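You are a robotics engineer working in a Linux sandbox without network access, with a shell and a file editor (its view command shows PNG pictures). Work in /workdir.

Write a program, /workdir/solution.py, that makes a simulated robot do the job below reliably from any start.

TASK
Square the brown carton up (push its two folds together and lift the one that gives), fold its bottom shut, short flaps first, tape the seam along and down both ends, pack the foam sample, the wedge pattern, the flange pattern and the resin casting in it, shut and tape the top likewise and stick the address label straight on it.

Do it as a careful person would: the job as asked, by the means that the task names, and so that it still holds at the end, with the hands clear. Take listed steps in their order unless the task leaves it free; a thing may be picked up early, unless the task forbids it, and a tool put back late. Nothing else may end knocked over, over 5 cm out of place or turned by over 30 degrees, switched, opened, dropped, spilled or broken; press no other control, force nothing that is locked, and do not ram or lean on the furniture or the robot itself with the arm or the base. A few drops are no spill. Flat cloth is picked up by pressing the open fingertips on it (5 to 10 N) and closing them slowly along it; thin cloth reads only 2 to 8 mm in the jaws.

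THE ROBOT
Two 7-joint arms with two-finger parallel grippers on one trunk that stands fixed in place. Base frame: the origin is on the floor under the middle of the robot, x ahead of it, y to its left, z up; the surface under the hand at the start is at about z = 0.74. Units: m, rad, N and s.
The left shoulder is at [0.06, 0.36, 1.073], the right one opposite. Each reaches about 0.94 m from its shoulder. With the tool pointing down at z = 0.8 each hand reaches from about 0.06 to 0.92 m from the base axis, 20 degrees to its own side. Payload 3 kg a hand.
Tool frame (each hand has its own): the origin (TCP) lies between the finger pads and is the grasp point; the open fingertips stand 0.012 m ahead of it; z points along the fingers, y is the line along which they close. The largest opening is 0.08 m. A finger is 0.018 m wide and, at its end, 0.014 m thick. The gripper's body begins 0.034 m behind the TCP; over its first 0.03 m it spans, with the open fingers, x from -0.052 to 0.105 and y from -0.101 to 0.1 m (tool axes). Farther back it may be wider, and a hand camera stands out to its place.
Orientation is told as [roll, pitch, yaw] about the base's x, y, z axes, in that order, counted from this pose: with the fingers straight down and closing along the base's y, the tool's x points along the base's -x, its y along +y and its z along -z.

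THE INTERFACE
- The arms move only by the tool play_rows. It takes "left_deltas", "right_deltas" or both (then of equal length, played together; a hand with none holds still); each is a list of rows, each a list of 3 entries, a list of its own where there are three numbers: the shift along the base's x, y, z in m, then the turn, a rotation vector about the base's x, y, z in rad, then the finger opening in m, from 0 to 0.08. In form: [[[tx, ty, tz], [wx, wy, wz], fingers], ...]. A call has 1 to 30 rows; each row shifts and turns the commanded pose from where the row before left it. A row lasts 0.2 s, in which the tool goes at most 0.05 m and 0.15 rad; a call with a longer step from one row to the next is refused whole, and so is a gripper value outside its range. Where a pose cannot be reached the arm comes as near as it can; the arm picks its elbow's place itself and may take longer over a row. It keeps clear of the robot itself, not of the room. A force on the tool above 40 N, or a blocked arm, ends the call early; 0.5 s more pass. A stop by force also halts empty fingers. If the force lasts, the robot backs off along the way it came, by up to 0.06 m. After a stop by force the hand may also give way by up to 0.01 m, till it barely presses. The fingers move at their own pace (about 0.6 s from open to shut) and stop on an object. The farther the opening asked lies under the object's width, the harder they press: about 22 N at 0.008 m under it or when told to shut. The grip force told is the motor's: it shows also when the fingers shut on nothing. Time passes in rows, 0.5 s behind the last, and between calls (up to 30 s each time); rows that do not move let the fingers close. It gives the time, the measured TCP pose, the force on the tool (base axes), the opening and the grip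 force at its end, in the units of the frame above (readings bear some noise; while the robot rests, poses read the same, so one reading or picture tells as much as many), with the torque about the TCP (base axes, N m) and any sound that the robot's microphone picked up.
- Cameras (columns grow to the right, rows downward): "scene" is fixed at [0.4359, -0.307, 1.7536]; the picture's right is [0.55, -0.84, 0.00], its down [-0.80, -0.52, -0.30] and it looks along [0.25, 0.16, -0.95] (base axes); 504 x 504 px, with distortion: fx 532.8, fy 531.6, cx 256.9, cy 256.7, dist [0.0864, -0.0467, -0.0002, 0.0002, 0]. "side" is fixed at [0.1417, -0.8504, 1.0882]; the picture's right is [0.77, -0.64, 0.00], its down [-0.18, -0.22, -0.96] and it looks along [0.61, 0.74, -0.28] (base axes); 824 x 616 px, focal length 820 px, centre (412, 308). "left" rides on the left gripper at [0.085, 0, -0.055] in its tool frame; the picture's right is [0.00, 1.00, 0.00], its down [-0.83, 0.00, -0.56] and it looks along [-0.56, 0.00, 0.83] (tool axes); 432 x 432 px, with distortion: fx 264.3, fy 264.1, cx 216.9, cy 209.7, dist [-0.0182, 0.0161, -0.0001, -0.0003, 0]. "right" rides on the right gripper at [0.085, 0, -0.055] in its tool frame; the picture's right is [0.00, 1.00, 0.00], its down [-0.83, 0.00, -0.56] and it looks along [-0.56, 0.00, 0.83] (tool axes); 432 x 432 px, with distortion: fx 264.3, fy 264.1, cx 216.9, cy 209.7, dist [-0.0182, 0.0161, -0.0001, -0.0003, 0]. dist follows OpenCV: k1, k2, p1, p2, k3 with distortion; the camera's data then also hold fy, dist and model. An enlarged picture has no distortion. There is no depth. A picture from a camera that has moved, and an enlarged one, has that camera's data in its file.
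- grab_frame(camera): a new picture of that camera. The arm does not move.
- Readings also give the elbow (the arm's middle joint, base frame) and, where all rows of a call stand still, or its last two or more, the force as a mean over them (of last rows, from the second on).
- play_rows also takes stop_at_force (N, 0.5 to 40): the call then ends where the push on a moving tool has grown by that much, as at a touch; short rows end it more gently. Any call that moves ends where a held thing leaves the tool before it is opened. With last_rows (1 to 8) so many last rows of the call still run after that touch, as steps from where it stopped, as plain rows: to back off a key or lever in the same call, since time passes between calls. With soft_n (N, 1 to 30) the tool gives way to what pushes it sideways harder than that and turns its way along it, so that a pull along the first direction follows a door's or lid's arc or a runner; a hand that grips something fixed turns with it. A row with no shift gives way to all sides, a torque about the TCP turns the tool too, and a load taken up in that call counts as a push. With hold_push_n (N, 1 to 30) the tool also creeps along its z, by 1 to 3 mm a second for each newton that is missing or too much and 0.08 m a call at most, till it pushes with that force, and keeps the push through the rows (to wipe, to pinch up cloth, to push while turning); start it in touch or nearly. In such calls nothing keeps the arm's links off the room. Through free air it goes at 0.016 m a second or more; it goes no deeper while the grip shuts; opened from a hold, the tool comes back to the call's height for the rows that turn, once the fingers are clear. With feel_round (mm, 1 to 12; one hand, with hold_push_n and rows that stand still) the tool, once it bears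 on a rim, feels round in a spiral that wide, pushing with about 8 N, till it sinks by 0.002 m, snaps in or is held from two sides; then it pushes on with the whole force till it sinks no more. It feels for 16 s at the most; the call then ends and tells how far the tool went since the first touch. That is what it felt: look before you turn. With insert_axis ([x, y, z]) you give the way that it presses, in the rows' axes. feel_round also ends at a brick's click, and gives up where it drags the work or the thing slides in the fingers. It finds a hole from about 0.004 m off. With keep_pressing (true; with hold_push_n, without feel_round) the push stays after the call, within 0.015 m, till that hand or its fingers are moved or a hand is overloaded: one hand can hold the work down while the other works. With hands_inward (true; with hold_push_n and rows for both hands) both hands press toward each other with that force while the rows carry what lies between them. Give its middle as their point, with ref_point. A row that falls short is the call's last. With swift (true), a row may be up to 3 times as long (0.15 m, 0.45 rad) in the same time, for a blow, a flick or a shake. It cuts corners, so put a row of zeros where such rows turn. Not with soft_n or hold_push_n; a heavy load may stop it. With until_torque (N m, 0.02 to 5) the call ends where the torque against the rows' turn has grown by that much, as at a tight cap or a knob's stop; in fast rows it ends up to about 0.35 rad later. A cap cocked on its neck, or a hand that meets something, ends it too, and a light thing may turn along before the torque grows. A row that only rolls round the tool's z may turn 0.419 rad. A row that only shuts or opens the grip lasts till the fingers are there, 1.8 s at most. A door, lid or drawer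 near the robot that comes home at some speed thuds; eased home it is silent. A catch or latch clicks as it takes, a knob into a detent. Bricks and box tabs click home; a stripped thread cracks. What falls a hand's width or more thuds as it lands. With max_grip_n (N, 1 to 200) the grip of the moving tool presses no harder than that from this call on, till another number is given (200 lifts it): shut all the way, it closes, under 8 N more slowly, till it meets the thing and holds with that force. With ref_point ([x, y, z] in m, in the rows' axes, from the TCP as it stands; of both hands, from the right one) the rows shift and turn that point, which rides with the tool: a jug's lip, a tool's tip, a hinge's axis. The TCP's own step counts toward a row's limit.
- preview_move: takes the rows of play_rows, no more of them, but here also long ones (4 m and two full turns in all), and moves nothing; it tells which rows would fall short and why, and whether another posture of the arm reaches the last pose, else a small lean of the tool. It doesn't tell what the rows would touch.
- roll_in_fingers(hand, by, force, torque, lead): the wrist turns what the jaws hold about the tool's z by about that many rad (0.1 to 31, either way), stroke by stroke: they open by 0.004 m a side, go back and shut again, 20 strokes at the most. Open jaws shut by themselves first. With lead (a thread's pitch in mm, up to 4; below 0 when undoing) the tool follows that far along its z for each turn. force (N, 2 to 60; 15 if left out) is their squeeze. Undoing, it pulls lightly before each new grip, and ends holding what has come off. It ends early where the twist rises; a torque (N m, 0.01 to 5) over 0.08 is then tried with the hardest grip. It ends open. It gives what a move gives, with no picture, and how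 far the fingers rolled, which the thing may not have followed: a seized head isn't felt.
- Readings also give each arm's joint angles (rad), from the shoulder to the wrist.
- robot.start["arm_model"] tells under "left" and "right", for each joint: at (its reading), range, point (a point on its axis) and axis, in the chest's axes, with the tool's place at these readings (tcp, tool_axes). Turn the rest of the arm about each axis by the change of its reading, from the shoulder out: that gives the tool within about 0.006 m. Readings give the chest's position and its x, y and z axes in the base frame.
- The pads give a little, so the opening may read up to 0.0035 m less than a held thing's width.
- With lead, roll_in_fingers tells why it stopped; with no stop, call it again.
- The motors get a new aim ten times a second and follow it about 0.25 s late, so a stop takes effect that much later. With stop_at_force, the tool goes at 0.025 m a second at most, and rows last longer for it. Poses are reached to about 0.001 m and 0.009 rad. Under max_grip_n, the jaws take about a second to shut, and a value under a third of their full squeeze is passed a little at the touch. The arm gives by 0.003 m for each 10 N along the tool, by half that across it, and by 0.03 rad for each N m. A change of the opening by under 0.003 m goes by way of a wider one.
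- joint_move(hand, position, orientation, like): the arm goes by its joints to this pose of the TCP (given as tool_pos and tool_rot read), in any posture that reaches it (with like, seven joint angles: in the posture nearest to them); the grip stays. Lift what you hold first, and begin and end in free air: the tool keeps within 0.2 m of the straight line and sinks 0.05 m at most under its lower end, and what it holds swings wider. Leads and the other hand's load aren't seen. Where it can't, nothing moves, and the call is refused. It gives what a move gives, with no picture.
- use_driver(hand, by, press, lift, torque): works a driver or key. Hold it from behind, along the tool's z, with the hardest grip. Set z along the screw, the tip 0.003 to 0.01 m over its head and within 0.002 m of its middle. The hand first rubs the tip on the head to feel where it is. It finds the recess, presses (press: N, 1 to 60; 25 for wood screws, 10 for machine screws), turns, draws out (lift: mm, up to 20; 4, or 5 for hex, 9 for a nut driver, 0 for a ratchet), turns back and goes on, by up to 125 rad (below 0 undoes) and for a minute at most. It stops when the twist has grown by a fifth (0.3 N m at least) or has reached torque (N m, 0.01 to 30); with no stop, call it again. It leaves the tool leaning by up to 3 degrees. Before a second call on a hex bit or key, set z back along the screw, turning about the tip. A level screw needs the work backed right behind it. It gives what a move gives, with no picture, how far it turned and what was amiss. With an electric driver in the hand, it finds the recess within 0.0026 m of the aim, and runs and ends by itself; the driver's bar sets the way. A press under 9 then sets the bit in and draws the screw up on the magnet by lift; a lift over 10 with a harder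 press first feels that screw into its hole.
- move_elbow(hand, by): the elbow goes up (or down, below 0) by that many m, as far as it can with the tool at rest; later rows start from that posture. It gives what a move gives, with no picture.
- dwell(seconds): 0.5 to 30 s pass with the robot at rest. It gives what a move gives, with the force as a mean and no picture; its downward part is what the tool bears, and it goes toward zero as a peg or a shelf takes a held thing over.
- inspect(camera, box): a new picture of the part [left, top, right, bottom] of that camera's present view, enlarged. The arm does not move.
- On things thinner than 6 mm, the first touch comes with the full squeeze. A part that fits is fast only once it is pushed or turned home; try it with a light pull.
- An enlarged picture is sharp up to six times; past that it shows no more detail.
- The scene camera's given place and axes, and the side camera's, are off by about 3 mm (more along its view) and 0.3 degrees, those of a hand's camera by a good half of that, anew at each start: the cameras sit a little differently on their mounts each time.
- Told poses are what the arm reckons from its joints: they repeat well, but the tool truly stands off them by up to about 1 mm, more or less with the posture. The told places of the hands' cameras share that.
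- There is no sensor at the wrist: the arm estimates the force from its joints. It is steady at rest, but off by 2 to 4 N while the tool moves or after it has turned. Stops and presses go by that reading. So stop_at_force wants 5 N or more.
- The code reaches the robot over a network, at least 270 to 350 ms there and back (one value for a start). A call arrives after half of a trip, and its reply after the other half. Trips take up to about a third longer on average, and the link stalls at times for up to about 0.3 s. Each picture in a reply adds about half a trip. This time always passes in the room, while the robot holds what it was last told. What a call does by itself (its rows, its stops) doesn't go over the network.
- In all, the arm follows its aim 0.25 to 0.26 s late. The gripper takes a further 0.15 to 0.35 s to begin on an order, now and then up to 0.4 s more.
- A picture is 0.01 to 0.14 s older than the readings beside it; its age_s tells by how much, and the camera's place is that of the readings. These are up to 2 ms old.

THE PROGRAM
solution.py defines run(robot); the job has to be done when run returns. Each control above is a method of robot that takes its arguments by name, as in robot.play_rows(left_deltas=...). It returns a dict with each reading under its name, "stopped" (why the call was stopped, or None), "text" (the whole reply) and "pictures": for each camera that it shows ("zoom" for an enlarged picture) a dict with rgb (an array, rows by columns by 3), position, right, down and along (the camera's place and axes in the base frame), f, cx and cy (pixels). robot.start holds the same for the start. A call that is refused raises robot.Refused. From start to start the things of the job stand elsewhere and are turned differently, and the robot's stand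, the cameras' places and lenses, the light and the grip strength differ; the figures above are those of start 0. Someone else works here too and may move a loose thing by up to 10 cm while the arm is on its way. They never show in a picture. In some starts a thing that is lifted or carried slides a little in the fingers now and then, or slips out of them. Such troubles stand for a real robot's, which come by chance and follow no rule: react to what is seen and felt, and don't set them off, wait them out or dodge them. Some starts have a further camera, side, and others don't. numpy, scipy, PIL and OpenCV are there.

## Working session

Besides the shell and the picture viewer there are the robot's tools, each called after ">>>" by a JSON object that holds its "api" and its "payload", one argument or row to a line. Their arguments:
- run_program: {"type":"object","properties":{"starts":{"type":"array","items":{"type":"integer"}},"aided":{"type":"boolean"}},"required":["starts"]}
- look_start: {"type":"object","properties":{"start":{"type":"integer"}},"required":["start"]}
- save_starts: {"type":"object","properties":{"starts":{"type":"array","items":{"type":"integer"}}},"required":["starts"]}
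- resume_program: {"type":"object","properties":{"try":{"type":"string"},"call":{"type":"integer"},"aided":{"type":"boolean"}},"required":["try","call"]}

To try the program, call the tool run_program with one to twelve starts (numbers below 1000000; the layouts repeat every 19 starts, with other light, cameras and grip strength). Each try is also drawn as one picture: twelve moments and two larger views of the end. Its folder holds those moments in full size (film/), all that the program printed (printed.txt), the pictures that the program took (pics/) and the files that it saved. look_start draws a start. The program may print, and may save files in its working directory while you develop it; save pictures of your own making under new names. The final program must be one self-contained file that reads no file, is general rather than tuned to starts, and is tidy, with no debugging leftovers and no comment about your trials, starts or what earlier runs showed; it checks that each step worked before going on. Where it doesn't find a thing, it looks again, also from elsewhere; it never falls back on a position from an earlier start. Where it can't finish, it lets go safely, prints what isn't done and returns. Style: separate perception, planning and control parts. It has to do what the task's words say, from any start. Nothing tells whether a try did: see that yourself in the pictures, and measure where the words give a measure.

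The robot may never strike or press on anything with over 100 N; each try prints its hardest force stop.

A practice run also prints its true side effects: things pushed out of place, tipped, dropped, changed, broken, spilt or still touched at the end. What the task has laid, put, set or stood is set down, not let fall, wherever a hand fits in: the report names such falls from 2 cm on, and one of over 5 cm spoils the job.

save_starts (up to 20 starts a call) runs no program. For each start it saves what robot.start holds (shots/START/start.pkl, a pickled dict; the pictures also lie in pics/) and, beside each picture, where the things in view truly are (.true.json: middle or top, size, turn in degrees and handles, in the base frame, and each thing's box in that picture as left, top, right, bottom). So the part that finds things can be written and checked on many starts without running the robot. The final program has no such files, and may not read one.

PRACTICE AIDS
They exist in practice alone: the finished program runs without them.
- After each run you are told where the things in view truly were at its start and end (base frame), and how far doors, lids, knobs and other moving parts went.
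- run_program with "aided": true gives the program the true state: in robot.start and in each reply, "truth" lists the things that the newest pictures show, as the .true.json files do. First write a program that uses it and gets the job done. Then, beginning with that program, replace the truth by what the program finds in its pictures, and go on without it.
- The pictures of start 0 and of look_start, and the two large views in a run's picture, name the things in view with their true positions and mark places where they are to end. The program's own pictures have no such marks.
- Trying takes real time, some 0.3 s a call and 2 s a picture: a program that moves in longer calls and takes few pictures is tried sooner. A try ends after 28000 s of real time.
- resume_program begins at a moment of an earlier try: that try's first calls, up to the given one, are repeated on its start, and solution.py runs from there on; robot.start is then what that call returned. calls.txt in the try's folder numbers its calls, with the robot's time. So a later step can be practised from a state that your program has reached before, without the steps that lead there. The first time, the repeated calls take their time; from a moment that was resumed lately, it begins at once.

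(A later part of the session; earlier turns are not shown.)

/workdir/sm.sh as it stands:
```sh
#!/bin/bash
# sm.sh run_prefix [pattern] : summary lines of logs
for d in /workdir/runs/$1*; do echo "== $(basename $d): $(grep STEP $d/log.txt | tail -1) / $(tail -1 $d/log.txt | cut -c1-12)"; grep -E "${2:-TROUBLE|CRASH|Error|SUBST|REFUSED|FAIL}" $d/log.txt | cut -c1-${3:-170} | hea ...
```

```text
truly, at the end (base frame, m): brown carton middle [0.655, -0.194, 0.79], turned -101.0 degrees; address label middle [0.539, -0.146, 0.84], turned 171.0 degrees; brown carton right top flap middle [0.56, -0.249, 0.834], turned to 89.9 degrees (shut 90.0, open 0.0); brown carton left top flap middle [0.589, -0.11, 0.834], turned to 89.9 degrees (shut 90.0, open 0.0); brown carton back top flap middle [0.534, -0.173, 0.838], turned to 90.2 degrees (shut 90.0, open 0.0); brown carton right wall middle [0.553, -0.289, 0.79], turned to 88.9 degrees (shut 90.0, open 0.0); brown carton left wall middle [0.596, -0.069, 0.79], turned to 88.9 degrees (shut 90.0, open 0.0); brown carton front top flap middle [0.615, -0.186, 0.838], turned to 90.2 degrees (shut 90.0, open 0.0); brown carton back wall middle [0.494, -0.165, 0.79], turned to 91.1 degrees (shut 90.0, open 0.0); brown carton front bottom flap middle [0.615, -0.186, 0.742], turned to 90.0 degrees (shut 90.0, open 0.0); label feeder middle [0.763, -0.041, 0.777], turned -112.0 degrees
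truly, parts that move: brown carton left bottom flap turns from 90 (shut) to 0 (open) degrees: 0 at the start, 0 to 117.7 on the way, 89.7 at the end; brown carton front bottom flap turns from 90 (shut) to 0 (open) degrees: 0 at the start, 0 to 90.3 on the way, 90 at the end; brown carton left wall turns from 90 (shut) to 0 (open) degrees: 2 at the start, 2 to 89.7 on the way, 88.9 at the end; brown carton back bottom flap turns from 90 (shut) to 0 (open) degrees: 0 at the start, -0.4 to 90.3 on the way, 90 at the end; brown carton back wall turns from 90 (shut) to 0 (open) degrees: 178 at the start, 90.3 to 178 on the way, 91.1 at the end; brown carton right bottom flap turns from 90 (shut) to 0 (open) degrees: -0 at the start, -0 to 114.8 on the way, 89.7 at the end; brown carton left top flap turns from 90 (shut) to 0 (open) degrees: 0 at the start, -0.2 to 109.3 on the way, 89.9 at the end; brown carton front top flap turns from 90 (shut) to 0 (open) degrees: 0 at the start, -34.6 to 90.3 on the way, 90.2 at the end
Could not make room for the carton: stopped in row 5 (left hand): the held thing left the tool; the commanded pose is now the measured one
Could not make room for the carton: stopped in row 5 (left hand): the held thing left the tool; the commanded pose is now the measured one
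Could not tape the bottom: stopped in row 14 (right hand): the held thing left the tool; the commanded pose is now the measured one
Could not tape the top: stopped in row 30 (right hand): the held thing left the tool; the commanded pose is now the measured one
All done.

start 53: the program ran to its end; ended at 812 s after 297 calls; force stops 0; side effects: none; picture: runs/055_start53/film.png
truly, at the start (base frame, m): foam sample middle [0.633, 0.08, 0.755], turned -27.0 degrees; brown carton inside top [0.547, -0.282, 0.823], turned -74.0 degrees; wedge pattern middle [0.472, 0.044, 0.753], turned -122.0 degrees; flange pattern middle [0.758, -0.098, 0.755], turned 125.0 degrees; resin casting middle [0.563, -0.008, 0.757], turned -8.0 degrees; address label middle [0.771, 0.097, 0.815], turned -99.0 degrees; brown carton left bottom flap middle [0.497, -0.265, 0.748], turned to 0.0 degrees (shut 90.0, open 0.0); brown carton front bottom flap middle [0.502, -0.296, 0.742], turned to 0.0 degrees (shut 90.0, open 0.0); brown carton left wall middle [0.579, -0.242, 0.748], turned to 2.0 degrees (shut 90.0, open 0.0); brown carton back bottom flap middle [0.546, -0.449, 0.751], turned to 0.0 degrees (shut 90.0, open 0.0); brown carton right bottom flap middle [0.558, -0.477, 0.745], turned to -0.0 degrees (shut 90.0, open 0.0); brown carton back wall middle [0.632, -0.424, 0.751], turned to 178.0 degrees (shut 90.0, open 0.0); label feeder middle [0.797, 0.093, 0.777], turned -99.0 degrees; brown carton left top flap middle [0.66, -0.218, 0.748], turned to 0.0 degrees (shut 90.0, open 0.0); brown carton right wall middle [0.64, -0.453, 0.745], turned to 2.0 degrees (shut 90.0, open 0.0); brown carton front top flap middle [0.672, -0.246, 0.742],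 turned to 0.0 degrees (shut 90.0, open 0.0)
truly, at the end (base frame, m): brown carton middle [0.665, -0.143, 0.79], turned -105.0 degrees; foam sample middle [0.597, -0.037, 0.762], turned -17.0 degrees; brown carton inside top [0.586, -0.121, 0.748], turned -105.0 degrees; wedge pattern middle [0.532, -0.191, 0.76], turned 162.0 degrees; flange pattern middle [0.56, -0.145, 0.762], turned 30.0 degrees; resin casting middle [0.574, -0.097, 0.763], turned -16.0 degrees; address label middle [0.554, -0.086, 0.84], turned 166.0 degrees; brown carton right top flap middle [0.566, -0.19, 0.834], turned to 89.9 degrees (shut 90.0, open 0.0); brown carton left top flap middle [0.605, -0.053, 0.834], turned to 89.9 degrees (shut 90.0, open 0.0); brown carton back top flap middle [0.546, -0.112, 0.838], turned to 90.2 degrees (shut 90.0, open 0.0); brown carton right wall middle [0.556, -0.23, 0.79], turned to 89.3 degrees (shut 90.0, open 0.0); brown carton left wall middle [0.615, -0.014, 0.79], turned to 89.3 degrees (shut 90.0, open 0.0); brown carton front top flap middle [0.626, -0.132, 0.838], turned to 90.2 degrees (shut 90.0, open 0.0); brown carton back wall middle [0.506, -0.101, 0.79], turned to 90.7 degrees (shut 90.0, open 0.0); brown carton right bottom flap middle [0.566, -0.19, 0.745], turned to 89.7 degrees (shut 90.0, open 0.0); brown carton left bottom flap middle [0.605, -0.053, 0.745], turned to 89.7 degrees (shut 90.0, open 0.0)
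truly, parts that move: brown carton left bottom flap turns from 90 (shut) to 0 (open) degrees: 0 at the start, 0 to 117.1 on the way, 89.7 at the end; brown carton front bottom flap turns from 90 (shut) to 0 (open) degrees: 0 at the start, -0.4 to 90.3 on the way, 90 at the end; brown carton left wall turns from 90 (shut) to 0 (open) degrees: 2 at the start, 2 to 90.1 on the way, 89.3 at the end; brown carton back bottom flap turns from 90 (shut) to 0 (open) degrees: 0 at the start, -1.2 to 90.3 on the way, 90 at the end; brown carton right bottom flap turns from 90 (shut) to 0 (open) degrees: -0 at the start, -0 to 118.8 on the way, 89.7 at the end; brown carton back wall turns from 90 (shut) to 0 (open) degrees: 178 at the start, 89.9 to 178 on the way, 90.7 at the end; brown carton left top flap turns from 90 (shut) to 0 (open) degrees: 0 at the start, -1.5 to 109.2 on the way, 89.9 at the end; brown carton right wall turns from 90 (shut) to 0 (open) degrees: 2 at the start, 2 to 90.1 on the way, 89.3 at the end
All done.

start 56: the program ran to its end; ended at 705 s after 269 calls; force stops 0; side effects: none; picture: runs/055_start56/film.png
truly, at the start (base frame, m): brown carton middle [0.723, -0.175, 0.742], turned -87.0 degrees; foam sample middle [0.493, 0.202, 0.755], turned -91.0 degrees; brown carton inside top [0.681, -0.178, 0.823], turned -87.0 degrees; wedge pattern middle [0.601, 0.227, 0.753], turned 100.0 degrees; flange pattern middle [0.715, 0.042, 0.755], turned -83.0 degrees; resin casting middle [0.721, 0.294, 0.757], turned -107.0 degrees; address label middle [0.805, 0.14, 0.815], turned -90.0 degrees; brown carton back bottom flap middle [0.644, -0.34, 0.751], turned to 0.0 degrees (shut 90.0, open 0.0); brown carton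 right bottom flap middle [0.65, -0.37, 0.745], turned to -0.0 degrees (shut 90.0, open 0.0); brown carton front bottom flap middle [0.634, -0.181, 0.742], turned to 0.0 degrees (shut 90.0, open 0.0); brown carton back wall middle [0.733, -0.335, 0.751], turned to 178.0 degrees (shut 90.0, open 0.0); brown carton left bottom flap middle [0.637, -0.15, 0.748], turned to 0.0 degrees (shut 90.0, open 0.0); brown carton right wall middle [0.735, -0.365, 0.745], turned to 2.0 degrees (shut 90.0, open 0.0); brown carton left wall middle [0.721, -0.145, 0.748], turned to 2.0 degrees (shut 90.0, open 0.0); brown carton back top flap middle [0.822, -0.329, 0.751], turned to 0.0 degrees (shut 90.0, open 0.0); brown carton right top flap middle [0.82, -0.36, 0.745], turned to -0.0 degrees (shut 90.0, open 0.0)
truly, at the end (base frame, m): brown carton middle [0.666, -0.146, 0.79], turned -105.0 degrees; foam sample middle [0.595, -0.043, 0.762], turned 166.0 degrees; brown carton inside top [0.587, -0.126, 0.748], turned -105.0 degrees; wedge pattern middle [0.561, -0.192, 0.76], turned 11.0 degrees; flange pattern middle [0.561, -0.146, 0.761], turned -5.0 degrees; resin casting middle [0.577, -0.1, 0.763], turned 165.0 degrees; address label middle [0.553, -0.091, 0.84], turned 167.0 degrees; brown carton right top flap middle [0.568, -0.195, 0.834], turned to 89.9 degrees (shut 90.0, open 0.0); brown carton left top flap middle [0.605, -0.058, 0.834], turned to 89.9 degrees (shut 90.0, open 0.0); brown carton back top flap middle [0.546, -0.117, 0.838], turned to 90.2 degrees (shut 90.0, open 0.0); brown carton right wall middle [0.558, -0.235, 0.79], turned to 89.5 degrees (shut 90.0, open 0.0); brown carton left wall middle [0.614, -0.018, 0.79], turned to 89.5 degrees (shut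 90.0, open 0.0); brown carton front top flap middle [0.626, -0.136, 0.838], turned to 90.2 degrees (shut 90.0, open 0.0); brown carton back wall middle [0.507, -0.106, 0.79], turned to 90.5 degrees (shut 90.0, open 0.0); brown carton right bottom flap middle [0.568, -0.195, 0.745], turned to 89.7 degrees (shut 90.0, open 0.0); brown carton left bottom flap middle [0.605, -0.058, 0.745], turned to 89.7 degrees (shut 90.0, open 0.0)
truly, parts that move: brown carton back bottom flap turns from 90 (shut) to 0 (open) degrees: 0 at the start, -0.3 to 90.3 on the way, 90 at the end; brown carton right bottom flap turns from 90 (shut) to 0 (open) degrees: -0 at the start, -0 to 119.4 on the way, 89.7 at the end; brown carton front bottom flap turns from 90 (shut) to 0 (open) degrees: 0 at the start, 0 to 90.3 on the way, 90 at the end; brown carton back wall turns from 90 (shut) to 0 (open) degrees: 178 at the start, 89.1 to 178 on the way, 90.5 at the end; brown carton left bottom flap turns from 90 (shut) to 0 (open) degrees: 0 at the start, 0 to 114.1 on the way, 89.7 at the end; brown carton right wall turns from 90 (shut) to 0 (open) degrees: 2 at the start, 2 to 90.9 on the way, 89.5 at the end; brown carton left wall turns from 90 (shut) to 0 (open) degrees: 2 at the start, 2 to 90.9 on the way, 89.5 at the end; brown carton back top flap turns from 90 (shut) to 0 (open) degrees: 0 at the start, -51.6 to 90.3 on the way, 90.2 at the end
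All done.

start 41: the program ran to its end; ended at 926 s after 360 calls; force stops 0; side effects: none; picture: runs/055_start41/film.png
truly, at the start (base frame, m): brown carton middle [0.65, -0.22, 0.742], turned -90.0 degrees; foam sample middle [0.761, -0.072, 0.755], turned -11.0 degrees; brown carton inside top [0.608, -0.22, 0.823], turned -90.0 degrees; wedge pattern middle [0.612, 0.115, 0.753], turned -134.0 degrees; flange pattern middle [0.59, -0.012, 0.755], turned 66.0 degrees; resin casting middle [0.489, 0.086, 0.757], turned 122.0 degrees; address label middle [0.805, 0.04, 0.815], turned -90.0 degrees; brown carton back bottom flap middle [0.561, -0.38, 0.751], turned to 0.0 degrees (shut 90.0, open 0.0); brown carton front bottom flap middle [0.561, -0.22, 0.742], turned to 0.0 degrees (shut 90.0, open 0.0); brown carton left bottom flap middle [0.565, -0.19, 0.748], turned to 0.0 degrees (shut 90.0, open 0.0); brown carton right bottom flap middle [0.565, -0.41, 0.745], turned to -0.0 degrees (shut 90.0, open 0.0); brown carton back wall middle [0.65, -0.38, 0.751], turned to 178.0 degrees (shut 90.0, open 0.0); brown carton left wall middle [0.65, -0.19, 0.748], turned to 2.0 degrees (shut 90.0, open 0.0); brown carton right wall middle [0.65, -0.41, 0.745], turned to 2.0 degrees (shut 90.0, open 0.0); label feeder middle [0.831, 0.04, 0.777], turned -90.0 degrees; brown carton back top flap middle [0.739, -0.38, 0.751], turned to 0.0 degrees (shut 90.0, open 0.0)
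truly, at the end (base frame, m): brown carton middle [0.67, -0.163, 0.79], turned -101.0 degrees; address label middle [0.552, -0.118, 0.84], turned 170.0 degrees; brown carton right top flap middle [0.576, -0.218, 0.834], turned to 89.9 degrees (shut 90.0, open 0.0); brown carton left top flap middle [0.604, -0.078, 0.834], turned to 89.9 degrees (shut 90.0, open 0.0); brown carton back top flap middle [0.549, -0.142, 0.838], turned to 90.2 degrees (shut 90.0, open 0.0); brown carton right wall middle [0.568, -0.258, 0.79], turned to 89.0 degrees (shut 90.0, open 0.0); brown carton left wall middle [0.611, -0.038, 0.79], turned to 89.0 degrees (shut 90.0, open 0.0); brown carton front top flap middle [0.63, -0.155, 0.838], turned to 90.2 degrees (shut 90.0, open 0.0); brown carton back wall middle [0.509, -0.134, 0.79], turned to 91.0 degrees (shut 90.0, open 0.0)
truly, parts that move: brown carton back bottom flap turns from 90 (shut) to 0 (open) degrees: 0 at the start, -0.5 to 90.3 on the way, 89.9 at the end; brown carton front bottom flap turns from 90 (shut) to 0 (open) degrees: 0 at the start, 0 to 90.3 on the way, 90 at the end; brown carton left bottom flap turns from 90 (shut) to 0 (open) degrees: 0 at the start, 0 to 119.1 on the way, 89.7 at the end; brown carton right bottom flap turns from 90 (shut) to 0 (open) degrees: -0 at the start, -0 to 114.7 on the way, 89.7 at the end; brown carton back wall turns from 90 (shut) to 0 (open) degrees: 178 at the start, 89.5 to 178 on the way, 91 at the end; brown carton left wall turns from 90 (shut) to 0 (open) degrees: 2 at the start, 2 to 90.5 on the way, 89 at the end; brown carton right wall turns from 90 (shut) to 0 (open) degrees: 2 at the start, 2 to 90.5 on the way, 89 at the end; brown carton back top flap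 turns from 90 (shut) to 0 (open) degrees: 0 at the start, -50.6 to 90.3 on the way, 90.2 at the end
Could not make room for the carton: a pose is out of reach
Could not make room for the carton: a pose is out of reach
Could not fold the top shut: a pose is out of reach
Could not fold the top shut: a pose is out of reach
Could not tape the top: stopped in row 9 (right hand): the held thing left the tool; the commanded pose is now the measured one
All done.
```

```bash
cd /workdir && ./sm.sh 055 "SHORT|JM|TAPE_COVER" 230 14 | grep -v "^$" | cut -c1-250 | head -130
```

```text
== 055_start40: [398 1073] STEP 15 press the label down / [419 1126] E
[45 123] JM square_up/see_lying_carton/see_carton/travel/reposture left 432,-118,1071 [ 0.9  0.1  0.1  1.9 -0.   1.  -0. ] None
[54 151] JM stand_up/see_carton/travel/reposture right 420,-447,1131 [-0.3 -0.6  0.   2.5  0.1  1.2 -1.2] None
[79 214] TAPE_COVER [0. 0. 0.] cpu0.0
[109 306] TAPE_COVER [1.   0.   0.04] cpu0.0
[115 310] TAPE_COVER [1.   0.   0.04] cpu0.0
[150 417] TAPE_COVER [1.    0.024 0.04 ] cpu0.0
[156 421] TAPE_COVER [1.    0.024 0.04 ] cpu0.0
[191 527] TAPE_COVER [1.   0.04 0.04] cpu0.0
[194 530] TAPE_COVER [1.   0.04 0.04] cpu0.0
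[204 562] TAPE_COVER [0. 0. 0.] cpu0.0
[209 579] TAPE_COVER [0. 0. 0.] cpu0.0
[301 810] TAPE_COVER [0. 0. 0.] cpu0.0
[331 901] TAPE_COVER [1.   0.   0.04] cpu0.0
[341 916] TAPE_COVER [1.   0.   0.04] cpu0.0
== 055_start41: [350 893] STEP 15 press the label down / [360 925] EN
[25 65]   make_room/park/put_down 30  l748,-19,875 F-1,-0,2 w47 q0.5,1.3,0.1,0.5,-0.4,1.5,-1.9 SHORT left row 7: the arm is stretched; short by 0.008 m and 0.14 rad)
[29 70]   let_go/back_off 12  l746,-17,930 F1,-2,2 w47 q0.6,1.3,-0.1,0.4,-0.2,1.6,-2.0 SHORT left row 3: the arm is stretched; short by 0.013 m and 0.0 rad)
[30 71]   let_go/back_off 9  l745,-18,941 F0,-1,0 w47 q0.6,1.2,-0.1,0.4,-0.2,1.6,-2.0 SHORT left row 1: the arm is stretched; short by 0.013 m and 0.0 rad)
[31 72]   let_go/back_off 8  l744,-17,950 F-1,1,1 w47 q0.6,1.2,-0.2,0.5,-0.1,1.6,-2.0 SHORT left row 1: the arm is stretched; short by 0.018 m and 0.0 rad)
[32 73]   let_go/back_off 7  l744,-16,954 F-1,-1,0 w47 q0.6,1.2,-0.2,0.4,-0.1,1.6,-2.0 SHORT left row 1: the arm is stretched; short by 0.025 m and 0.0 rad)
[40 93]   make_room/park/put_down 30  l749,-24,875 F-2,-1,-1 w47 q0.6,1.3,-0.2,0.4,-0.1,1.5,-2.0 SHORT left row 6: the arm is stretched; short by 0.004 m and 0.07 rad)
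[41 94]   make_room/park/put_down 30  l748,-20,875 F-2,-1,-1 w47 q0.6,1.4,-0.2,0.4,-0.1,1.5,-2.0 SHORT left row 1: the arm is stretched; short by 0.004 m and 0.052 rad)
[42 95]   make_room/park/put_down 30  l749,-15,876 F0,-1,-2 w47 q0.6,1.3,-0.2,0.5,-0.0,1.5,-1.9 SHORT left row 2: the arm is stretched; short by 0.003 m and 0.035 rad)
[43 96]   make_room/park/put_down 30  l748,-13,876 F-2,-2,-1 w47 q0.6,1.3,-0.2,0.5,-0.0,1.5,-1.9 SHORT left row 1: the arm is stretched; short by 0.005 m and 0.07 rad)
[44 98]   make_room/park/put_down 30  l748,-12,876 F-3,0,-2 w47 q0.6,1.3,-0.2,0.5,-0.0,1.5,-1.9 SHORT left row 1: the arm is stretched; short by 0.005 m and 0.07 rad)
[45 99]   make_room/park/put_down 30  l748,-8,876 F-2,-1,-1 w47 q0.6,1.3,-0.2,0.5,-0.0,1.5,-1.8 SHORT left row 1: the arm is stretched; short by 0.004 m and 0.035 rad)
[46 100]   make_room/park/put_down 30  l748,-8,875 F-1,-0,-1 w47 q0.6,1.3,-0.2,0.5,-0.0,1.5,-1.8 SHORT left row 1: the arm is stretched; short by 0.008 m and 0.122 rad)
[47 101]   make_room/park/put_down 30  l748,-7,876 F0,-0,-1 w47 q0.6,1.3,-0.2,0.5,-0.0,1.5,-1.8 SHORT left row 1: the arm is stretched; short by 0.007 m and 0.105 rad)
[48 102]   make_room/park/put_down 30  l747,-6,875 F-2,-1,0 w47 q0.6,1.3,-0.2,0.5,-0.0,1.5,-1.8 SHORT left row 1: the arm is stretched; short by 0.006 m and 0.087 rad)
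== 055_start42: [350 872] STEP 15 press the label down / [359 899] EN
[58 144] JM stand_up/see_carton/travel/reposture left 511,60,1131 [ 0.7 -0.1 -0.1  2.1  0.1  1.1 -0.7] None
[59 151] JM stand_up/see_carton/travel/reposture right 422,-230,1131 [ 0.3 -0.6 -0.   2.5  0.   1.1 -0.3] None
[79 198] TAPE_COVER [0. 0. 0.] cpu0.0
[110 294] TAPE_COVER [1.   0.04 0.04] cpu0.0
[113 296] TAPE_COVER [1.   0.04 0.04] cpu0.0
[118 313] TAPE_COVER [0. 0. 0.] cpu0.0
[123 330] TAPE_COVER [0. 0. 0.] cpu0.0
[237 605]   fold_flaps 30  l633,-143,839 F0,-3,5 w80 q0.3,1.1,0.7,1.1,-0.7,1.1,-2.4 r498,-101,908 F-4,1,-0 w40 q-1.0,-0.9,1.9,2.6,0.8,0.0,0.6 SHORT right row 7: the arm would meet the other arm; short by 0.005 m and 0.017 rad)
[238 606]   fold_flaps 30  l633,-143,839 F0,-3,5 w80 q0.3,1.1,0.7,1.1,-0.7,1.1,-2.4 r498,-101,908 F-3,1,-0 w40 q-1.0,-0.9,1.9,2.6,0.8,0.0,0.6 SHORT right row 1: the arm would meet the other arm; short by 0.012 m and 0.052 rad)
[239 608]   fold_flaps 30  l633,-143,839 F0,-3,5 w80 q0.3,1.1,0.7,1.1,-0.7,1.1,-2.4 r498,-101,908 F-4,1,-0 w40 q-1.0,-0.9,1.9,2.6,0.8,0.0,0.6 SHORT right row 1: the arm would meet the other arm; short by 0.018 m and 0.087 rad)
[240 609]   fold_flaps 30  l633,-143,839 F0,-3,5 w80 q0.3,1.1,0.7,1.1,-0.7,1.1,-2.4 r498,-101,908 F-3,1,-0 w40 q-1.0,-0.9,1.9,2.6,0.8,0.0,0.6 SHORT right row 1: the arm would meet the other arm; short by 0.024 m and 0.105 rad)
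[253 637]   fold_flaps 30  l634,-144,838 F1,-2,7 w80 q0.3,1.1,0.8,1.1,-0.8,1.1,-2.4 r499,-100,908 F-2,3,1 w40 q-1.0,-0.9,1.9,2.6,0.7,0.0,0.7 SHORT right row 8: the arm would meet the other arm; short by 0.004 m and 0.017 rad)
[254 638]   fold_flaps 30  l634,-144,838 F1,-2,7 w80 q0.3,1.1,0.8,1.1,-0.8,1.1,-2.4 r499,-100,908 F-2,4,0 w40 q-1.0,-0.9,1.9,2.6,0.7,0.0,0.7 SHORT right row 1: the arm would meet the other arm; short by 0.013 m and 0.052 rad)
[255 639]   fold_flaps 30  l634,-144,838 F1,-2,7 w80 q0.3,1.1,0.8,1.1,-0.8,1.1,-2.4 r499,-100,908 F-2,4,1 w40 q-1.0,-0.9,1.9,2.6,0.7,0.0,0.7 SHORT right row 1: the arm would meet the other arm; short by 0.019 m and 0.087 rad)
== 055_start43: [288 770] STEP 15 press the label down / [298 801] EN
[55 140] JM square_up/see_lying_carton/see_carton/travel/reposture left 445,-116,1071 [ 0.9  0.1  0.   1.9 -0.   1.  -0. ] None
[64 165] JM stand_up/see_carton/travel/reposture left 446,-144,1131 [ 0.9  0.2  0.   1.7  0.   1.1 -0. ] None
[65 170] JM stand_up/see_carton/travel/reposture right 435,-447,1131 [-0.3 -0.6  0.   2.5  0.1  1.2 -1.2] None
[90 232] TAPE_COVER [0. 0. 0.] cpu0.0
[120 325] TAPE_COVER [1.   0.04 0.04] cpu0.0
[123 328] TAPE_COVER [1.   0.04 0.04] cpu0.0
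[133 361] TAPE_COVER [0.    0.    0.028] cpu0.0
[138 378] TAPE_COVER [0. 0. 0.] cpu0.0
[145 403] JM flare/see_flaps/see_carton/travel/reposture right 422,-230,1101 [ 0.3 -0.6  0.   2.6  0.   1.  -0.3] None
[231 618] TAPE_COVER [0. 0. 0.] cpu0.0
[233 626] JM tape/take_gun/ready_gun/see_gun/travel/reposture right 561,-729,969 [-0.6  0.3 -0.   1.9  0.   0.9 -0.7] None
[262 712] TAPE_COVER [1.   0.04 0.04] cpu0.0
[290 779] JM press_label/see_stuck_label/see_shut_carton/see_carton/travel/reposture left 471,-9,1101 [ 0.6 -0.1  0.1  2.1  0.1  1.  -0.4] None
== 055_start44: [352 927] STEP 15 press the label down / [362 958] EN
[55 134] JM square_up/see_lying_carton/see_carton/travel/reposture left 417,-109,1071 [ 0.8  0.1  0.1  2.  -0.   1.   0.1] None
[72 176] JM square_up/see_lying_carton/see_carton/travel/reposture left 388,-90,1071 [ 0.7 -0.   0.2  2.1  0.   0.9  0. ] None
[81 204] JM stand_up/see_carton/travel/reposture left 386,-114,1131 [-1.7  0.   2.7  1.9 -0.   1.1  0. ] None
[82 210] JM stand_up/see_carton/travel/reposture right 375,-417,1131 [-0.2 -0.8  0.   2.6  0.1  1.3 -1.1] None
[88 230] JM stand_up/see_carton/travel/reposture left 496,45,1131 [ 0.5 -0.1  0.1  2.1  0.1  1.1 -0.6] None
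[108 278] TAPE_COVER [0. 0. 0.] cpu0.0
[123 304] TAPE_COVER [0. 0. 0.] cpu0.0
[156 403] TAPE_COVER [1.   0.04 0.04] cpu0.0
[159 406] TAPE_COVER [1.   0.04 0.04] cpu0.0
[169 436] TAPE_COVER [0. 0. 0.] cpu0.0
[173 459] JM turn_upright/see_carton/travel/reposture left 401,-15,1131 [ 0.8 -0.2  0.   2.2  0.   1.1 -0.2] None
[175 459] TAPE_COVER [0. 0. 0.] cpu0.0
[267 690] TAPE_COVER [0. 0. 0.] cpu0.0
[284 725] TAPE_COVER [0. 0. 0.] cpu0.0
== 055_start47: [333 893] STEP 15 press the label down / [354 945] EN
[45 120] JM square_up/see_lying_carton/see_carton/travel/reposture left 418,-85,1071 [ 0.4  0.   0.5  2.1 -0.   0.9 -0. ] None
[54 147] JM stand_up/see_carton/travel/reposture left 416,-114,1131 [ 0.7  0.   0.2  1.9 -0.   1.1 -0. ] None
[55 152] JM stand_up/see_carton/travel/reposture right 405,-417,1131 [-0.2 -0.7 -0.   2.6  0.1  1.2 -1.1] None
[80 215] TAPE_COVER [0. 0. 0.] cpu0.0
[110 305] TAPE_COVER [1.   0.04 0.04] cpu0.0
[113 308] TAPE_COVER [1.   0.04 0.04] cpu0.0
[123 341] TAPE_COVER [0.    0.    0.024] cpu0.0
[128 359] TAPE_COVER [0. 0. 0.] cpu0.0
[135 384] JM flare/see_flaps/see_carton/travel/reposture right 407,-230,1101 [ 0.3 -0.6 -0.   2.6  0.   1.1 -0.3] None
[230 619] TAPE_COVER [0. 0. 0.] cpu0.0
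[260 713] TAPE_COVER [1.   0.04 0.02] cpu0.0
[270 727] TAPE_COVER [1.    0.04  0.012] cpu0.0
[307 835] TAPE_COVER [1.   0.04 0.04] cpu0.0
[335 903] JM press_label/see_stuck_label/see_shut_carton/see_carton/travel/reposture left 485,6,1101 [ 0.5 -0.1  0.2  2.1  0.1  1.  -0.4] None
== 055_start48: [80 214] STEP 5 tape the bottom / [278 702] EN
[40 108] JM square_up/see_lying_carton/see_carton/travel/reposture left 500,-85,1071 [ 0.8  0.2  0.   1.9  0.   1.  -0.1] None
[50 133] JM stand_up/see_carton/travel/reposture left 539,60,1131 [ 0.3 -0.   0.2  2.   0.1  1.1 -0.7] None
[83 217] TAPE_COVER [0. 0. 0.] cpu0.0
[98 261]   tape/lay_tape 5  l750,195,1144 F-1,1,-0 w0 q0.1,0.9,0.3,0.5,-0.0,1.9,-2.8 r603,-152,1109 F-2,-1,7 w22 q0.3,-0.1,0.3,2.4,-2.1,1.1,-1.0 SHORT left row 3: the arm is stretched; short by 0.015 m and 0.122 rad)
[99 262]   tape/lay_tape 3  l749,198,1146 F-2,2,-1 w0 q0.1,1.0,0.3,0.4,-0.1,2.0,-2.8 r603,-152,1109 F-1,-1,8 w22 q0.3,-0.1,0.3,2.4,-2.1,1.1,-1.0 SHORT left row 1: the arm is stretched; short by 0.014 m and 0.105 rad)
[100 263]   tape/lay_tape 3  l750,199,1147 F-0,2,-1 w0 q0.1,0.9,0.3,0.4,-0.1,2.0,-2.8 r603,-152,1109 F-1,-1,8 w22 q0.3,-0.1,0.3,2.4,-2.1,1.1,-1.0 SHORT left row 1: the arm is stretched; short by 0.013 m and 0.087 rad)
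[101 264]   tape/lay_tape 3  l749,201,1148 F-2,2,-0 w0 q0.1,0.9,0.3,0.4,-0.1,2.0,-2.8 r603,-152,1109 F-2,-1,7 w22 q0.3,-0.1,0.3,2.4,-2.1,1.1,-1.0 SHORT left row 1: the arm is stretched; short by 0.013 m and 0.087 rad)
[102 265]   tape/lay_tape 3  l749,202,1148 F-2,1,-1 w0 q0.1,0.9,0.3,0.4,-0.1,2.0,-2.8 r603,-152,1109 F-2,-1,7 w22 q0.3,-0.1,0.3,2.4,-2.1,1.1,-1.0 SHORT left row 1: the arm is stretched; short by 0.013 m and 0.087 rad)
[103 267]   tape/lay_tape 3  l750,203,1149 F-2,1,0 w0 q0.1,0.9,0.3,0.5,-0.1,2.0,-2.9 r603,-152,1109 F-2,-1,8 w22 q0.3,-0.1,0.3,2.4,-2.1,1.1,-1.0 SHORT left row 1: the arm is stretched; short by 0.012 m and 0.07 rad)
[104 268]   tape/lay_tape 3  l749,204,1149 F-2,0,-1 w0 q0.0,0.9,0.3,0.5,-0.0,1.9,-2.9 r603,-152,1109 F-3,-1,7 w22 q0.3,-0.1,0.3,2.4,-2.1,1.1,-1.0 SHORT left row 1: the arm is stretched; short by 0.012 m and 0.07 rad)
[105 269]   tape/lay_tape 3  l750,205,1151 F-1,2,-0 w0 q0.0,0.9,0.3,0.6,-0.0,1.9,-2.9 r603,-152,1109 F-2,-1,7 w22 q0.3,-0.1,0.3,2.4,-2.1,1.1,-1.0 SHORT left row 1: the arm is stretched; short by 0.011 m and 0.07 rad)
[118 301] TAPE_COVER [0.3  0.   0.04] cpu0.0
[133 344]   tape/lay_tape 5  l748,195,1143 F-1,1,0 w0 q0.1,0.9,0.4,0.4,-0.1,2.0,-2.7 r603,-153,1108 F-5,2,6 w22 q0.4,-0.1,0.2,2.4,-2.1,1.1,-1.0 SHORT left row 3: the arm is stretched; short by 0.018 m and 0.14 rad)
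[134 346]   tape/lay_tape/lift_left_hand 14  l740,130,1140 F-2,1,0 w0 q0.2,1.0,0.3,0.4,-0.1,2.0,-2.8 SHORT left row 6: the arm is stretched; short by 0.033 m and 0.07 rad)
== 055_start52: [407 1052] STEP 15 press the label down / [417 1082] E
[63 173] JM stand_up/see_carton/travel/reposture left 536,60,1131 [ 0.2 -0.   0.3  2.   0.1  1.1 -0.7] None
[64 178] JM stand_up/see_carton/travel/reposture right 447,-230,1131 [ 0.3 -0.5 -0.   2.5  0.   1.1 -0.3] None
[84 225] TAPE_COVER [0. 0. 0.] cpu0.0
[99 266]   tape/lay_tape 5  l748,214,1158 F2,0,0 w0 q0.0,0.9,0.3,0.5,-0.0,2.0,-3.0 r591,-148,1108 F3,-5,5 w22 q0.4,-0.1,0.2,2.4,-2.1,1.1,-1.0 SHORT left row 4: the arm is stretched; short by 0.01 m and 0.07 rad)
[100 267]   tape/lay_tape 2  l748,216,1159 F1,-0,0 w0 q0.0,0.9,0.3,0.5,-0.0,2.0,-3.0 r591,-148,1108 F3,-4,5 w22 q0.4,-0.1,0.2,2.4,-2.1,1.1,-1.0 SHORT left row 1: the arm is stretched; short by 0.012 m and 0.087 rad)
[101 268]   tape/lay_tape 2  l747,217,1160 F4,-0,0 w0 q0.0,0.9,0.3,0.5,-0.0,1.9,-3.0 r591,-148,1108 F3,-4,7 w22 q0.4,-0.1,0.2,2.4,-2.1,1.1,-1.0 SHORT left row 1: the arm is stretched; short by 0.011 m and 0.07 rad)
[102 270]   tape/lay_tape 2  l749,220,1162 F0,-2,-2 w0 q0.1,0.9,0.3,0.4,-0.0,2.0,-3.0 r592,-148,1108 F3,-4,6 w22 q0.4,-0.1,0.2,2.4,-2.1,1.1,-1.0 SHORT left row 1: the arm is stretched; short by 0.009 m and 0.052 rad)
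[103 270]   tape/lay_tape 2  l749,223,1163 F2,-1,-1 w0 q0.0,0.9,0.3,0.4,-0.0,2.0,-3.1 r592,-148,1108 F3,-4,4 w22 q0.4,-0.1,0.2,2.4,-2.1,1.1,-1.0 SHORT left row 1: the arm is stretched; short by 0.007 m and 0.035 rad)
[104 271]   tape/lay_tape 1  l750,223,1164 F2,-2,-1 w0 q0.0,0.9,0.3,0.4,-0.0,2.0,-3.1 r592,-148,1108 F3,-3,6 w22 q0.4,-0.1,0.2,2.4,-2.1,1.1,-1.0 SHORT left row 1: the arm is stretched; short by 0.017 m and 0.087 rad)
[107 282]   tape/lay_tape 19  l721,54,1137 F-0,-2,-1 w0 q0.3,0.9,0.3,0.5,-0.0,1.8,-3.0 SHORT left row 5: the arm is stretched; short by 0.02 m and 0.017 rad)
[109 287]   tape/lay_tape/lift_left_hand 10  l719,45,1135 F1,-0,-1 w0 q0.3,1.0,0.3,0.4,-0.0,1.9,-2.9 SHORT left row 4: the arm is stretched; short by 0.011 m and 0.0 rad)
[110 289]   tape/lay_tape/lift_left_hand 6  l741,144,1155 F2,-2,-2 w0 q0.2,0.9,0.3,0.5,-0.0,1.9,-3.1 SHORT left row 4: the arm is stretched; short by 0.023 m and 0.0 rad)
[120 317] TAPE_COVER [1.   0.   0.04] cpu0.0
[126 321] TAPE_COVER [1.   0.   0.04] cpu0.0
== 055_start53: [288 784] STEP 15 press the label down / [297 811] EN
[45 134] JM square_up/see_lying_carton/see_carton/travel/reposture left 456,-127,1071 [ 0.9  0.2  0.   1.9 -0.   1.   0.1] None
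[70 196] JM stand_up/see_carton/travel/reposture left 507,-71,1131 [ 0.7  0.1  0.   1.8  0.   1.1 -0.3] None
[71 202] JM stand_up/see_carton/travel/reposture right 459,-371,1131 [-0.  -0.5 -0.   2.5  0.1  1.2 -0.8] None
[96 265] TAPE_COVER [0. 0. 0.] cpu0.0
[126 356] TAPE_COVER [1.   0.04 0.04] cpu0.0
[129 358] TAPE_COVER [1.   0.04 0.04] cpu0.0
[139 389] TAPE_COVER [0.    0.    0.028] cpu0.0
[143 410] JM turn_upright/see_carton/travel/reposture left 461,-45,1131 [ 0.7 -0.   0.1  2.   0.   1.1 -0.3] None
[145 410] TAPE_COVER [0. 0. 0.] cpu0.0
[237 644] TAPE_COVER [0. 0. 0.] cpu0.0
```

```bash
cd /workdir && echo 48; grep -B4 -A3 "was blocked" runs/055_start48/log.txt | head -12 | cut -c1-300; echo 54; grep -B3 -A2 "passed its limit" runs/055_start54/log.txt | cut -c1-330 | head; for s in 40 47 42; do echo $s; grep -B3 "passed its limit" runs/055_start$s/log.txt | cut -c1-260 | head -5; done; grep -h PREVIEW runs/053*/log.txt runs/054*/log.txt | grep short | head -3; grep -h -i "short by" runs/054*/log.txt | head -3 | cut -c1-400
```

```text
48
[57 147]   fold_flaps 13  l624,44,1075 F-4,0,0 w0 q0.2,0.3,0.2,1.8,0.7,1.2,-0.3 r525,-264,1075 F6,-2,0 w0 q0.7,-0.4,-0.6,2.5,0.6,0.8,-0.0
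[58 151]   fold_flaps/see_flaps/see_carton/travel 9  l538,62,1181 F-2,1,-1 w80 q0.3,-0.1,0.2,1.9,0.1,1.2,-0.7 r444,-227,1180 F2,-1,0 w80 q0.7,-0.6,-0.3,2.3,-0.1,1.2,-0.1
[60 151] SEE fold_flaps/see_flaps 603,-121,-107.3 stage 0 [69. 72. -1.  1.] score 0.96 d1.3,-1.5,-0.3 h129 a88 [61. 61.  0.  0.] cpu0.2
[61 159]   fold_flaps 30  l646,-135,918 F0,-0,5 w80 q0.4,0.9,0.4,1.1,-0.4,1.2,-2.6 r513,-94,989 F2,-4,-1 w40 q-0.4,-0.1,1.0,2.5,-1.2,0.6,2.0
[62 161]   fold_flaps 30  l647,-135,919 F1,3,3 w80 q0.4,0.9,0.4,1.1,-0.4,1.2,-2.6 r519,-95,988 F1,-3,0 w40 q-0.4,-0.1,1.0,2.4,-1.3,0.6,2.0 STOP stopped in row 3 (left hand): the arm was blocked (hand on something outside); the commanded pose is now the measured one
[62 161] TROUBLE stopped in row 3 (left hand): the arm was blocked (hand on something outside); the commanded pose is now the measured one
[65 164] MOVED let_go/back_off 602,-119,-107.0 -> 611,-122,-107.0
[65 164]   let_go/back_off 4  l646,-135,948 F-0,-0,-1 w80 q0.4,0.9,0.4,1.1,-0.3,1.2,-2.6
[66 166]   let_go/back_off 4  r504,-91,1014 F4,-4,-2 w40 q-0.3,-0.2,1.0,2.5,-1.1,0.5,1.9
54
[35 83]   square_up/see_lying_carton/see_carton/travel 11  l497,-86,1071 F-2,-0,0 w80 q0.4,0.2,0.4,1.9,-0.1,1.0,-0.1 r486,-390,1071 F2,2,-2 w80 q-0.1,-0.4,0.0,2.5,0.1,1.0,-1.0
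[37 83] SEE square_up/see_lying_carton 613,-240,-91.4 stage 0 [2.] score 1.00 d0.3,-0.2,0.6 h0 a2 None cpu0.2
[38 86]   square_up 7  l617,-109,885 F-1,1,1 w50 q0.4,0.8,0.4,1.5,-0.2,0.9,-0.8 r607,-515,894 F0,1,-1 w18 q-0.3,0.4,-0.0,2.1,0.4,0.8,-0.6
[41 90]   square_up 30  l617,-116,753 F-1,0,0 w50 q0.5,1.0,0.3,1.4,-0.3,0.7,-0.8 r607,-509,764 F1,2,0 w18 q-0.3,0.6,0.0,2.0,0.4,0.6,-0.7 STOP stopped in row 13 (left hand): the force on the tool passed its limit at 40 N (the readings are from after the stop); the commanded pose is now the measured one
[42 92]   square_up/back_off 4  l617,-116,783 F-1,-0,-0 w50 q0.4,1.0,0.3,1.4,-0.3,0.8,-0.8
[43 93]   square_up/back_off 4  r607,-509,794 F2,-0,1 w18 q-0.3,0.6,0.0,2.1,0.4,0.6,-0.6
40
[399 1077]   press_label/see_stuck_label/see_shut_carton/see_carton/travel 17  l456,-127,1102 F0,2,2 w80 q0.1,0.2,0.9,1.8,-0.2,1.1,-0.1 r403,-425,1101 F0,1,-0 w80 q0.0,-0.7,-0.2,2.7,-0.1,1.1,-0.8
[401 1077] SEE press_label/see_stuck_label/see_shut_carton 546,-298,-100.4 stage 0 [] score 0.95 d0.9,-4.1,0.6 h50 a90 [90. 90. 90. 90.] cpu0.1
[401 1077] FIND_STUCK_LABEL [-0.027 -0.045  0.806] cpu0.1
[402 1085]   press_label 30  r506,-264,854 F-2,2,1 w12 q-0.6,0.2,0.8,2.6,-0.0,0.4,-1.2 STOP stopped in row 24 (right hand): the force on the tool passed its limit at 40 N (the readings are from after the stop); the commanded pose is now the measured one
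[402 1085] TROUBLE stopped in row 24 (right hand): the force on the tool passed its limit at 40 N (the readings are from after the stop); the commanded pose is now the measured one
47
[335 903] JM press_label/see_stuck_label/see_shut_carton/see_carton/travel/reposture left 485,6,1101 [ 0.5 -0.1  0.2  2.1  0.1  1.  -0.4] None
[337 903] SEE press_label/see_stuck_label/see_shut_carton 575,-164,-100.1 stage 0 [] score 0.90 d1.7,1.5,-0.1 h50 a89 [90. 90. 90. 90.] cpu0.1
[337 903] FIND_STUCK_LABEL [-0.028 -0.042  1.044] cpu0.1
[338 908]   press_label 30  r534,-152,854 F-1,-4,3 w12 q-0.1,0.3,0.5,2.4,-0.0,0.4,-1.0 STOP stopped in row 18 (right hand): the force on the tool passed its limit at 40 N (the readings are from after the stop); the commanded pose is now the measured one
[338 908] TROUBLE stopped in row 18 (right hand): the force on the tool passed its limit at 40 N (the readings are from after the stop); the commanded pose is now the measured one
42
[28 72]   square_up/see_lying_carton/see_carton/travel 9  l492,-84,1070 F0,1,-1 w80 q0.5,0.2,0.3,1.9,-0.1,1.0,-0.1 r481,-386,1071 F3,-1,2 w80 q0.0,-0.4,-0.1,2.5,0.0,1.0,-1.0
[30 72] SEE square_up/see_lying_carton 607,-239,-91.4 stage 0 [4.] score 0.86 d-1.0,-4.2,0.6 h0 a2 None cpu0.2
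[31 76]   square_up 7  l610,-108,885 F-2,-0,1 w50 q0.4,0.8,0.3,1.5,-0.2,0.9,-0.8 r600,-515,894 F1,-0,0 w18 q-0.1,0.3,-0.2,2.1,0.4,0.8,-0.6
[34 80]   square_up 30  l610,-115,753 F0,-0,-1 w50 q0.5,1.0,0.3,1.4,-0.3,0.7,-0.8 r601,-507,763 F-0,-1,1 w18 q-0.2,0.6,-0.1,2.1,0.6,0.6,-0.7 STOP stopped in row 13 (left hand): the force on the tool passed its limit at 40 N (the readings are from after the sto
```

```bash
cd /workdir && grep -A22 "TAPE_COVER \[0. 0. 0.\]" runs/055_start40/log.txt | grep "lay_tape" | head -14 | cut -c1-280; echo; sed -n '/STEP 13/,/STEP 14/p' runs/055_start40/log.txt | grep "lay_tape\|ELBOW\|SEE\|COVER" | head -20 | cut -c1-250
```

```text
[87 236]   tape/lay_tape 30  r509,-399,1070 F-3,3,-7 w22 q-0.4,-0.5,0.5,2.8,-2.0,0.8,-0.4
[88 237]   tape/lay_tape 4  r496,-387,1084 F-3,3,-10 w22 q-0.3,-0.6,0.3,2.9,-2.7,0.8,0.1
[91 243]   tape/lay_tape 22  l590,-55,933 F0,1,9 w36 q1.1,0.6,-0.6,1.8,1.1,1.0,-1.9
[92 248]   tape/lay_tape 18  r501,-373,1046 F-4,0,-10 w22 q-0.2,-0.4,0.3,2.9,-2.7,1.0,0.4  rip
[93 255]   tape/lay_tape 30  l676,159,1124 F-0,0,0 w0 q0.7,0.5,-0.7,1.3,0.6,1.7,-2.7 r558,-169,1109 F-3,4,0 w24 q-0.2,-0.3,0.8,2.6,-2.1,1.0,-0.8  rip, rip
[94 257]   tape/lay_tape 5  l712,215,1175 F0,2,-1 w0 q0.5,0.6,-0.6,1.0,0.5,1.8,-3.4 r558,-169,1109 F-2,3,1 w24 q-0.2,-0.3,0.8,2.6,-2.1,1.0,-0.8
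[95 263] MOVED tape/lay_tape 565,-135,-104.0 -> 561,-147,-106.0
[95 263]   tape/lay_tape 29  r644,141,988 F-1,3,-6 w22 q0.4,0.9,0.7,1.6,-2.2,1.6,-2.2  rip, rip, rip
[97 270]   tape/lay_tape 20  l626,-134,933 F-1,2,6 w0 q0.4,0.9,0.3,1.2,-0.0,1.2,-2.7
[98 274]   tape/lay_tape 14  r643,140,955 F-1,2,-9 w22 q0.4,1.0,0.7,1.6,-2.3,1.6,-2.2
[99 278]   tape/lay_tape/lift_left_hand 16  l713,216,1175 F-1,0,-2 w0 q-0.1,0.5,0.3,1.1,0.0,1.7,-3.2
[100 285]   tape/lay_tape 28  r511,-334,1159 F-4,4,-9 w22 q-0.3,-0.7,0.4,2.8,-2.5,0.6,-0.2  snap
[309 831]   tape/lay_tape 30  r512,-401,1000 F-4,0,-9 w22 q-0.8,-0.4,1.0,2.8,-2.0,0.8,-0.1
[310 832]   tape/lay_tape 4  r499,-388,1005 F-4,-0,-9 w22 q-0.8,-0.4,1.0,2.9,-2.7,1.0,0.4

[301 810] SEE tape/taped/see_shut_carton 571,-142,-106.4 stage 1 [] score 0.88 d-0.3,-3.9,0.6 h50 a90 [86. 87. 46. 40.] cpu0.1
[301 810] TAPE_COVER [0. 0. 0.] cpu0.0
[307 821] HANDLE_SEEN -0.9 2,-5 true slip -0.1 handle at 54,-1,-0 cpu0.0
[309 831]   tape/lay_tape 30  r512,-401,1000 F-4,0,-9 w22 q-0.8,-0.4,1.0,2.8,-2.0,0.8,-0.1
[310 832]   tape/lay_tape 4  r499,-388,1005 F-4,-0,-9 w22 q-0.8,-0.4,1.0,2.9,-2.7,1.0,0.4
[311 832] HANDLE_SEEN 0.2 1,-3 true slip -0.0 handle at 53,0,-0 cpu0.0
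[312 832] GUN_SEEN [ 0.748  0.002 -0.    -0.001] cpu0.0
[313 839]   tape/lay_tape 22  l598,-58,854 F0,3,12 w35 q0.6,0.7,-0.1,1.8,0.9,0.8,-2.0
[314 843]   tape/lay_tape 18  r503,-376,967 F-6,-3,-11 w22 q-0.9,-0.2,1.1,2.9,-2.6,1.3,0.5  rip, rip
[315 850]   tape/lay_tape 30  l687,156,1045 F1,1,2 w0 q0.4,0.5,-0.2,1.4,0.4,1.4,-2.6 r564,-172,1028 F-4,0,1 w25 q-1.0,-0.4,1.6,2.5,-2.0,0.9,-0.6  rip
[316 852]   tape/lay_tape 5  l723,211,1095 F-0,0,0 w0 q0.2,0.5,-0.1,1.2,0.2,1.6,-3.3 r564,-172,1028 F-4,-0,1 w25 q-1.0,-0.4,1.6,2.5,-2.0,0.9,-0.6
[317 858]   tape/lay_tape 29  r655,136,911 F-3,3,-1 w23 q-1.7,-1.1,2.4,1.5,-1.3,0.9,-2.1  rip, rip, rip
[318 860] ELBOW [0.29 0.31 1.3 ]
[319 864]   tape/lay_tape 20  l631,-137,853 F-4,2,9 w0 q0.5,1.0,0.2,1.1,0.1,1.1,-2.8
[320 868]   tape/lay_tape 14  r655,133,876 F-5,-1,-1 w27 q-1.7,-1.2,2.4,1.4,-1.3,0.9,-2.0  rip
[321 872]   tape/lay_tape/lift_left_hand 16  l724,211,1095 F0,1,0 w0 q0.0,0.5,0.2,1.2,0.1,1.5,-3.2
[322 879]   tape/lay_tape 28  r517,-337,1079 F-5,1,-10 w22 q-0.6,-0.6,0.8,2.8,-2.5,0.7,0.1  rip, rip, rip, snap
[325 888] HANDLE_SEEN 0.1 2,-4 true slip 0.0 handle at 47,0,0 cpu0.0
[331 901] SEE tape/taped/see_shut_carton 570,-141,-105.7 stage 0 [] score 0.96 d0.5,-3.3,0.3 h50 a90 [90. 90. 90. 90.] cpu0.1
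[331 901] TAPE_COVER [1.   0.   0.04] cpu0.0
```

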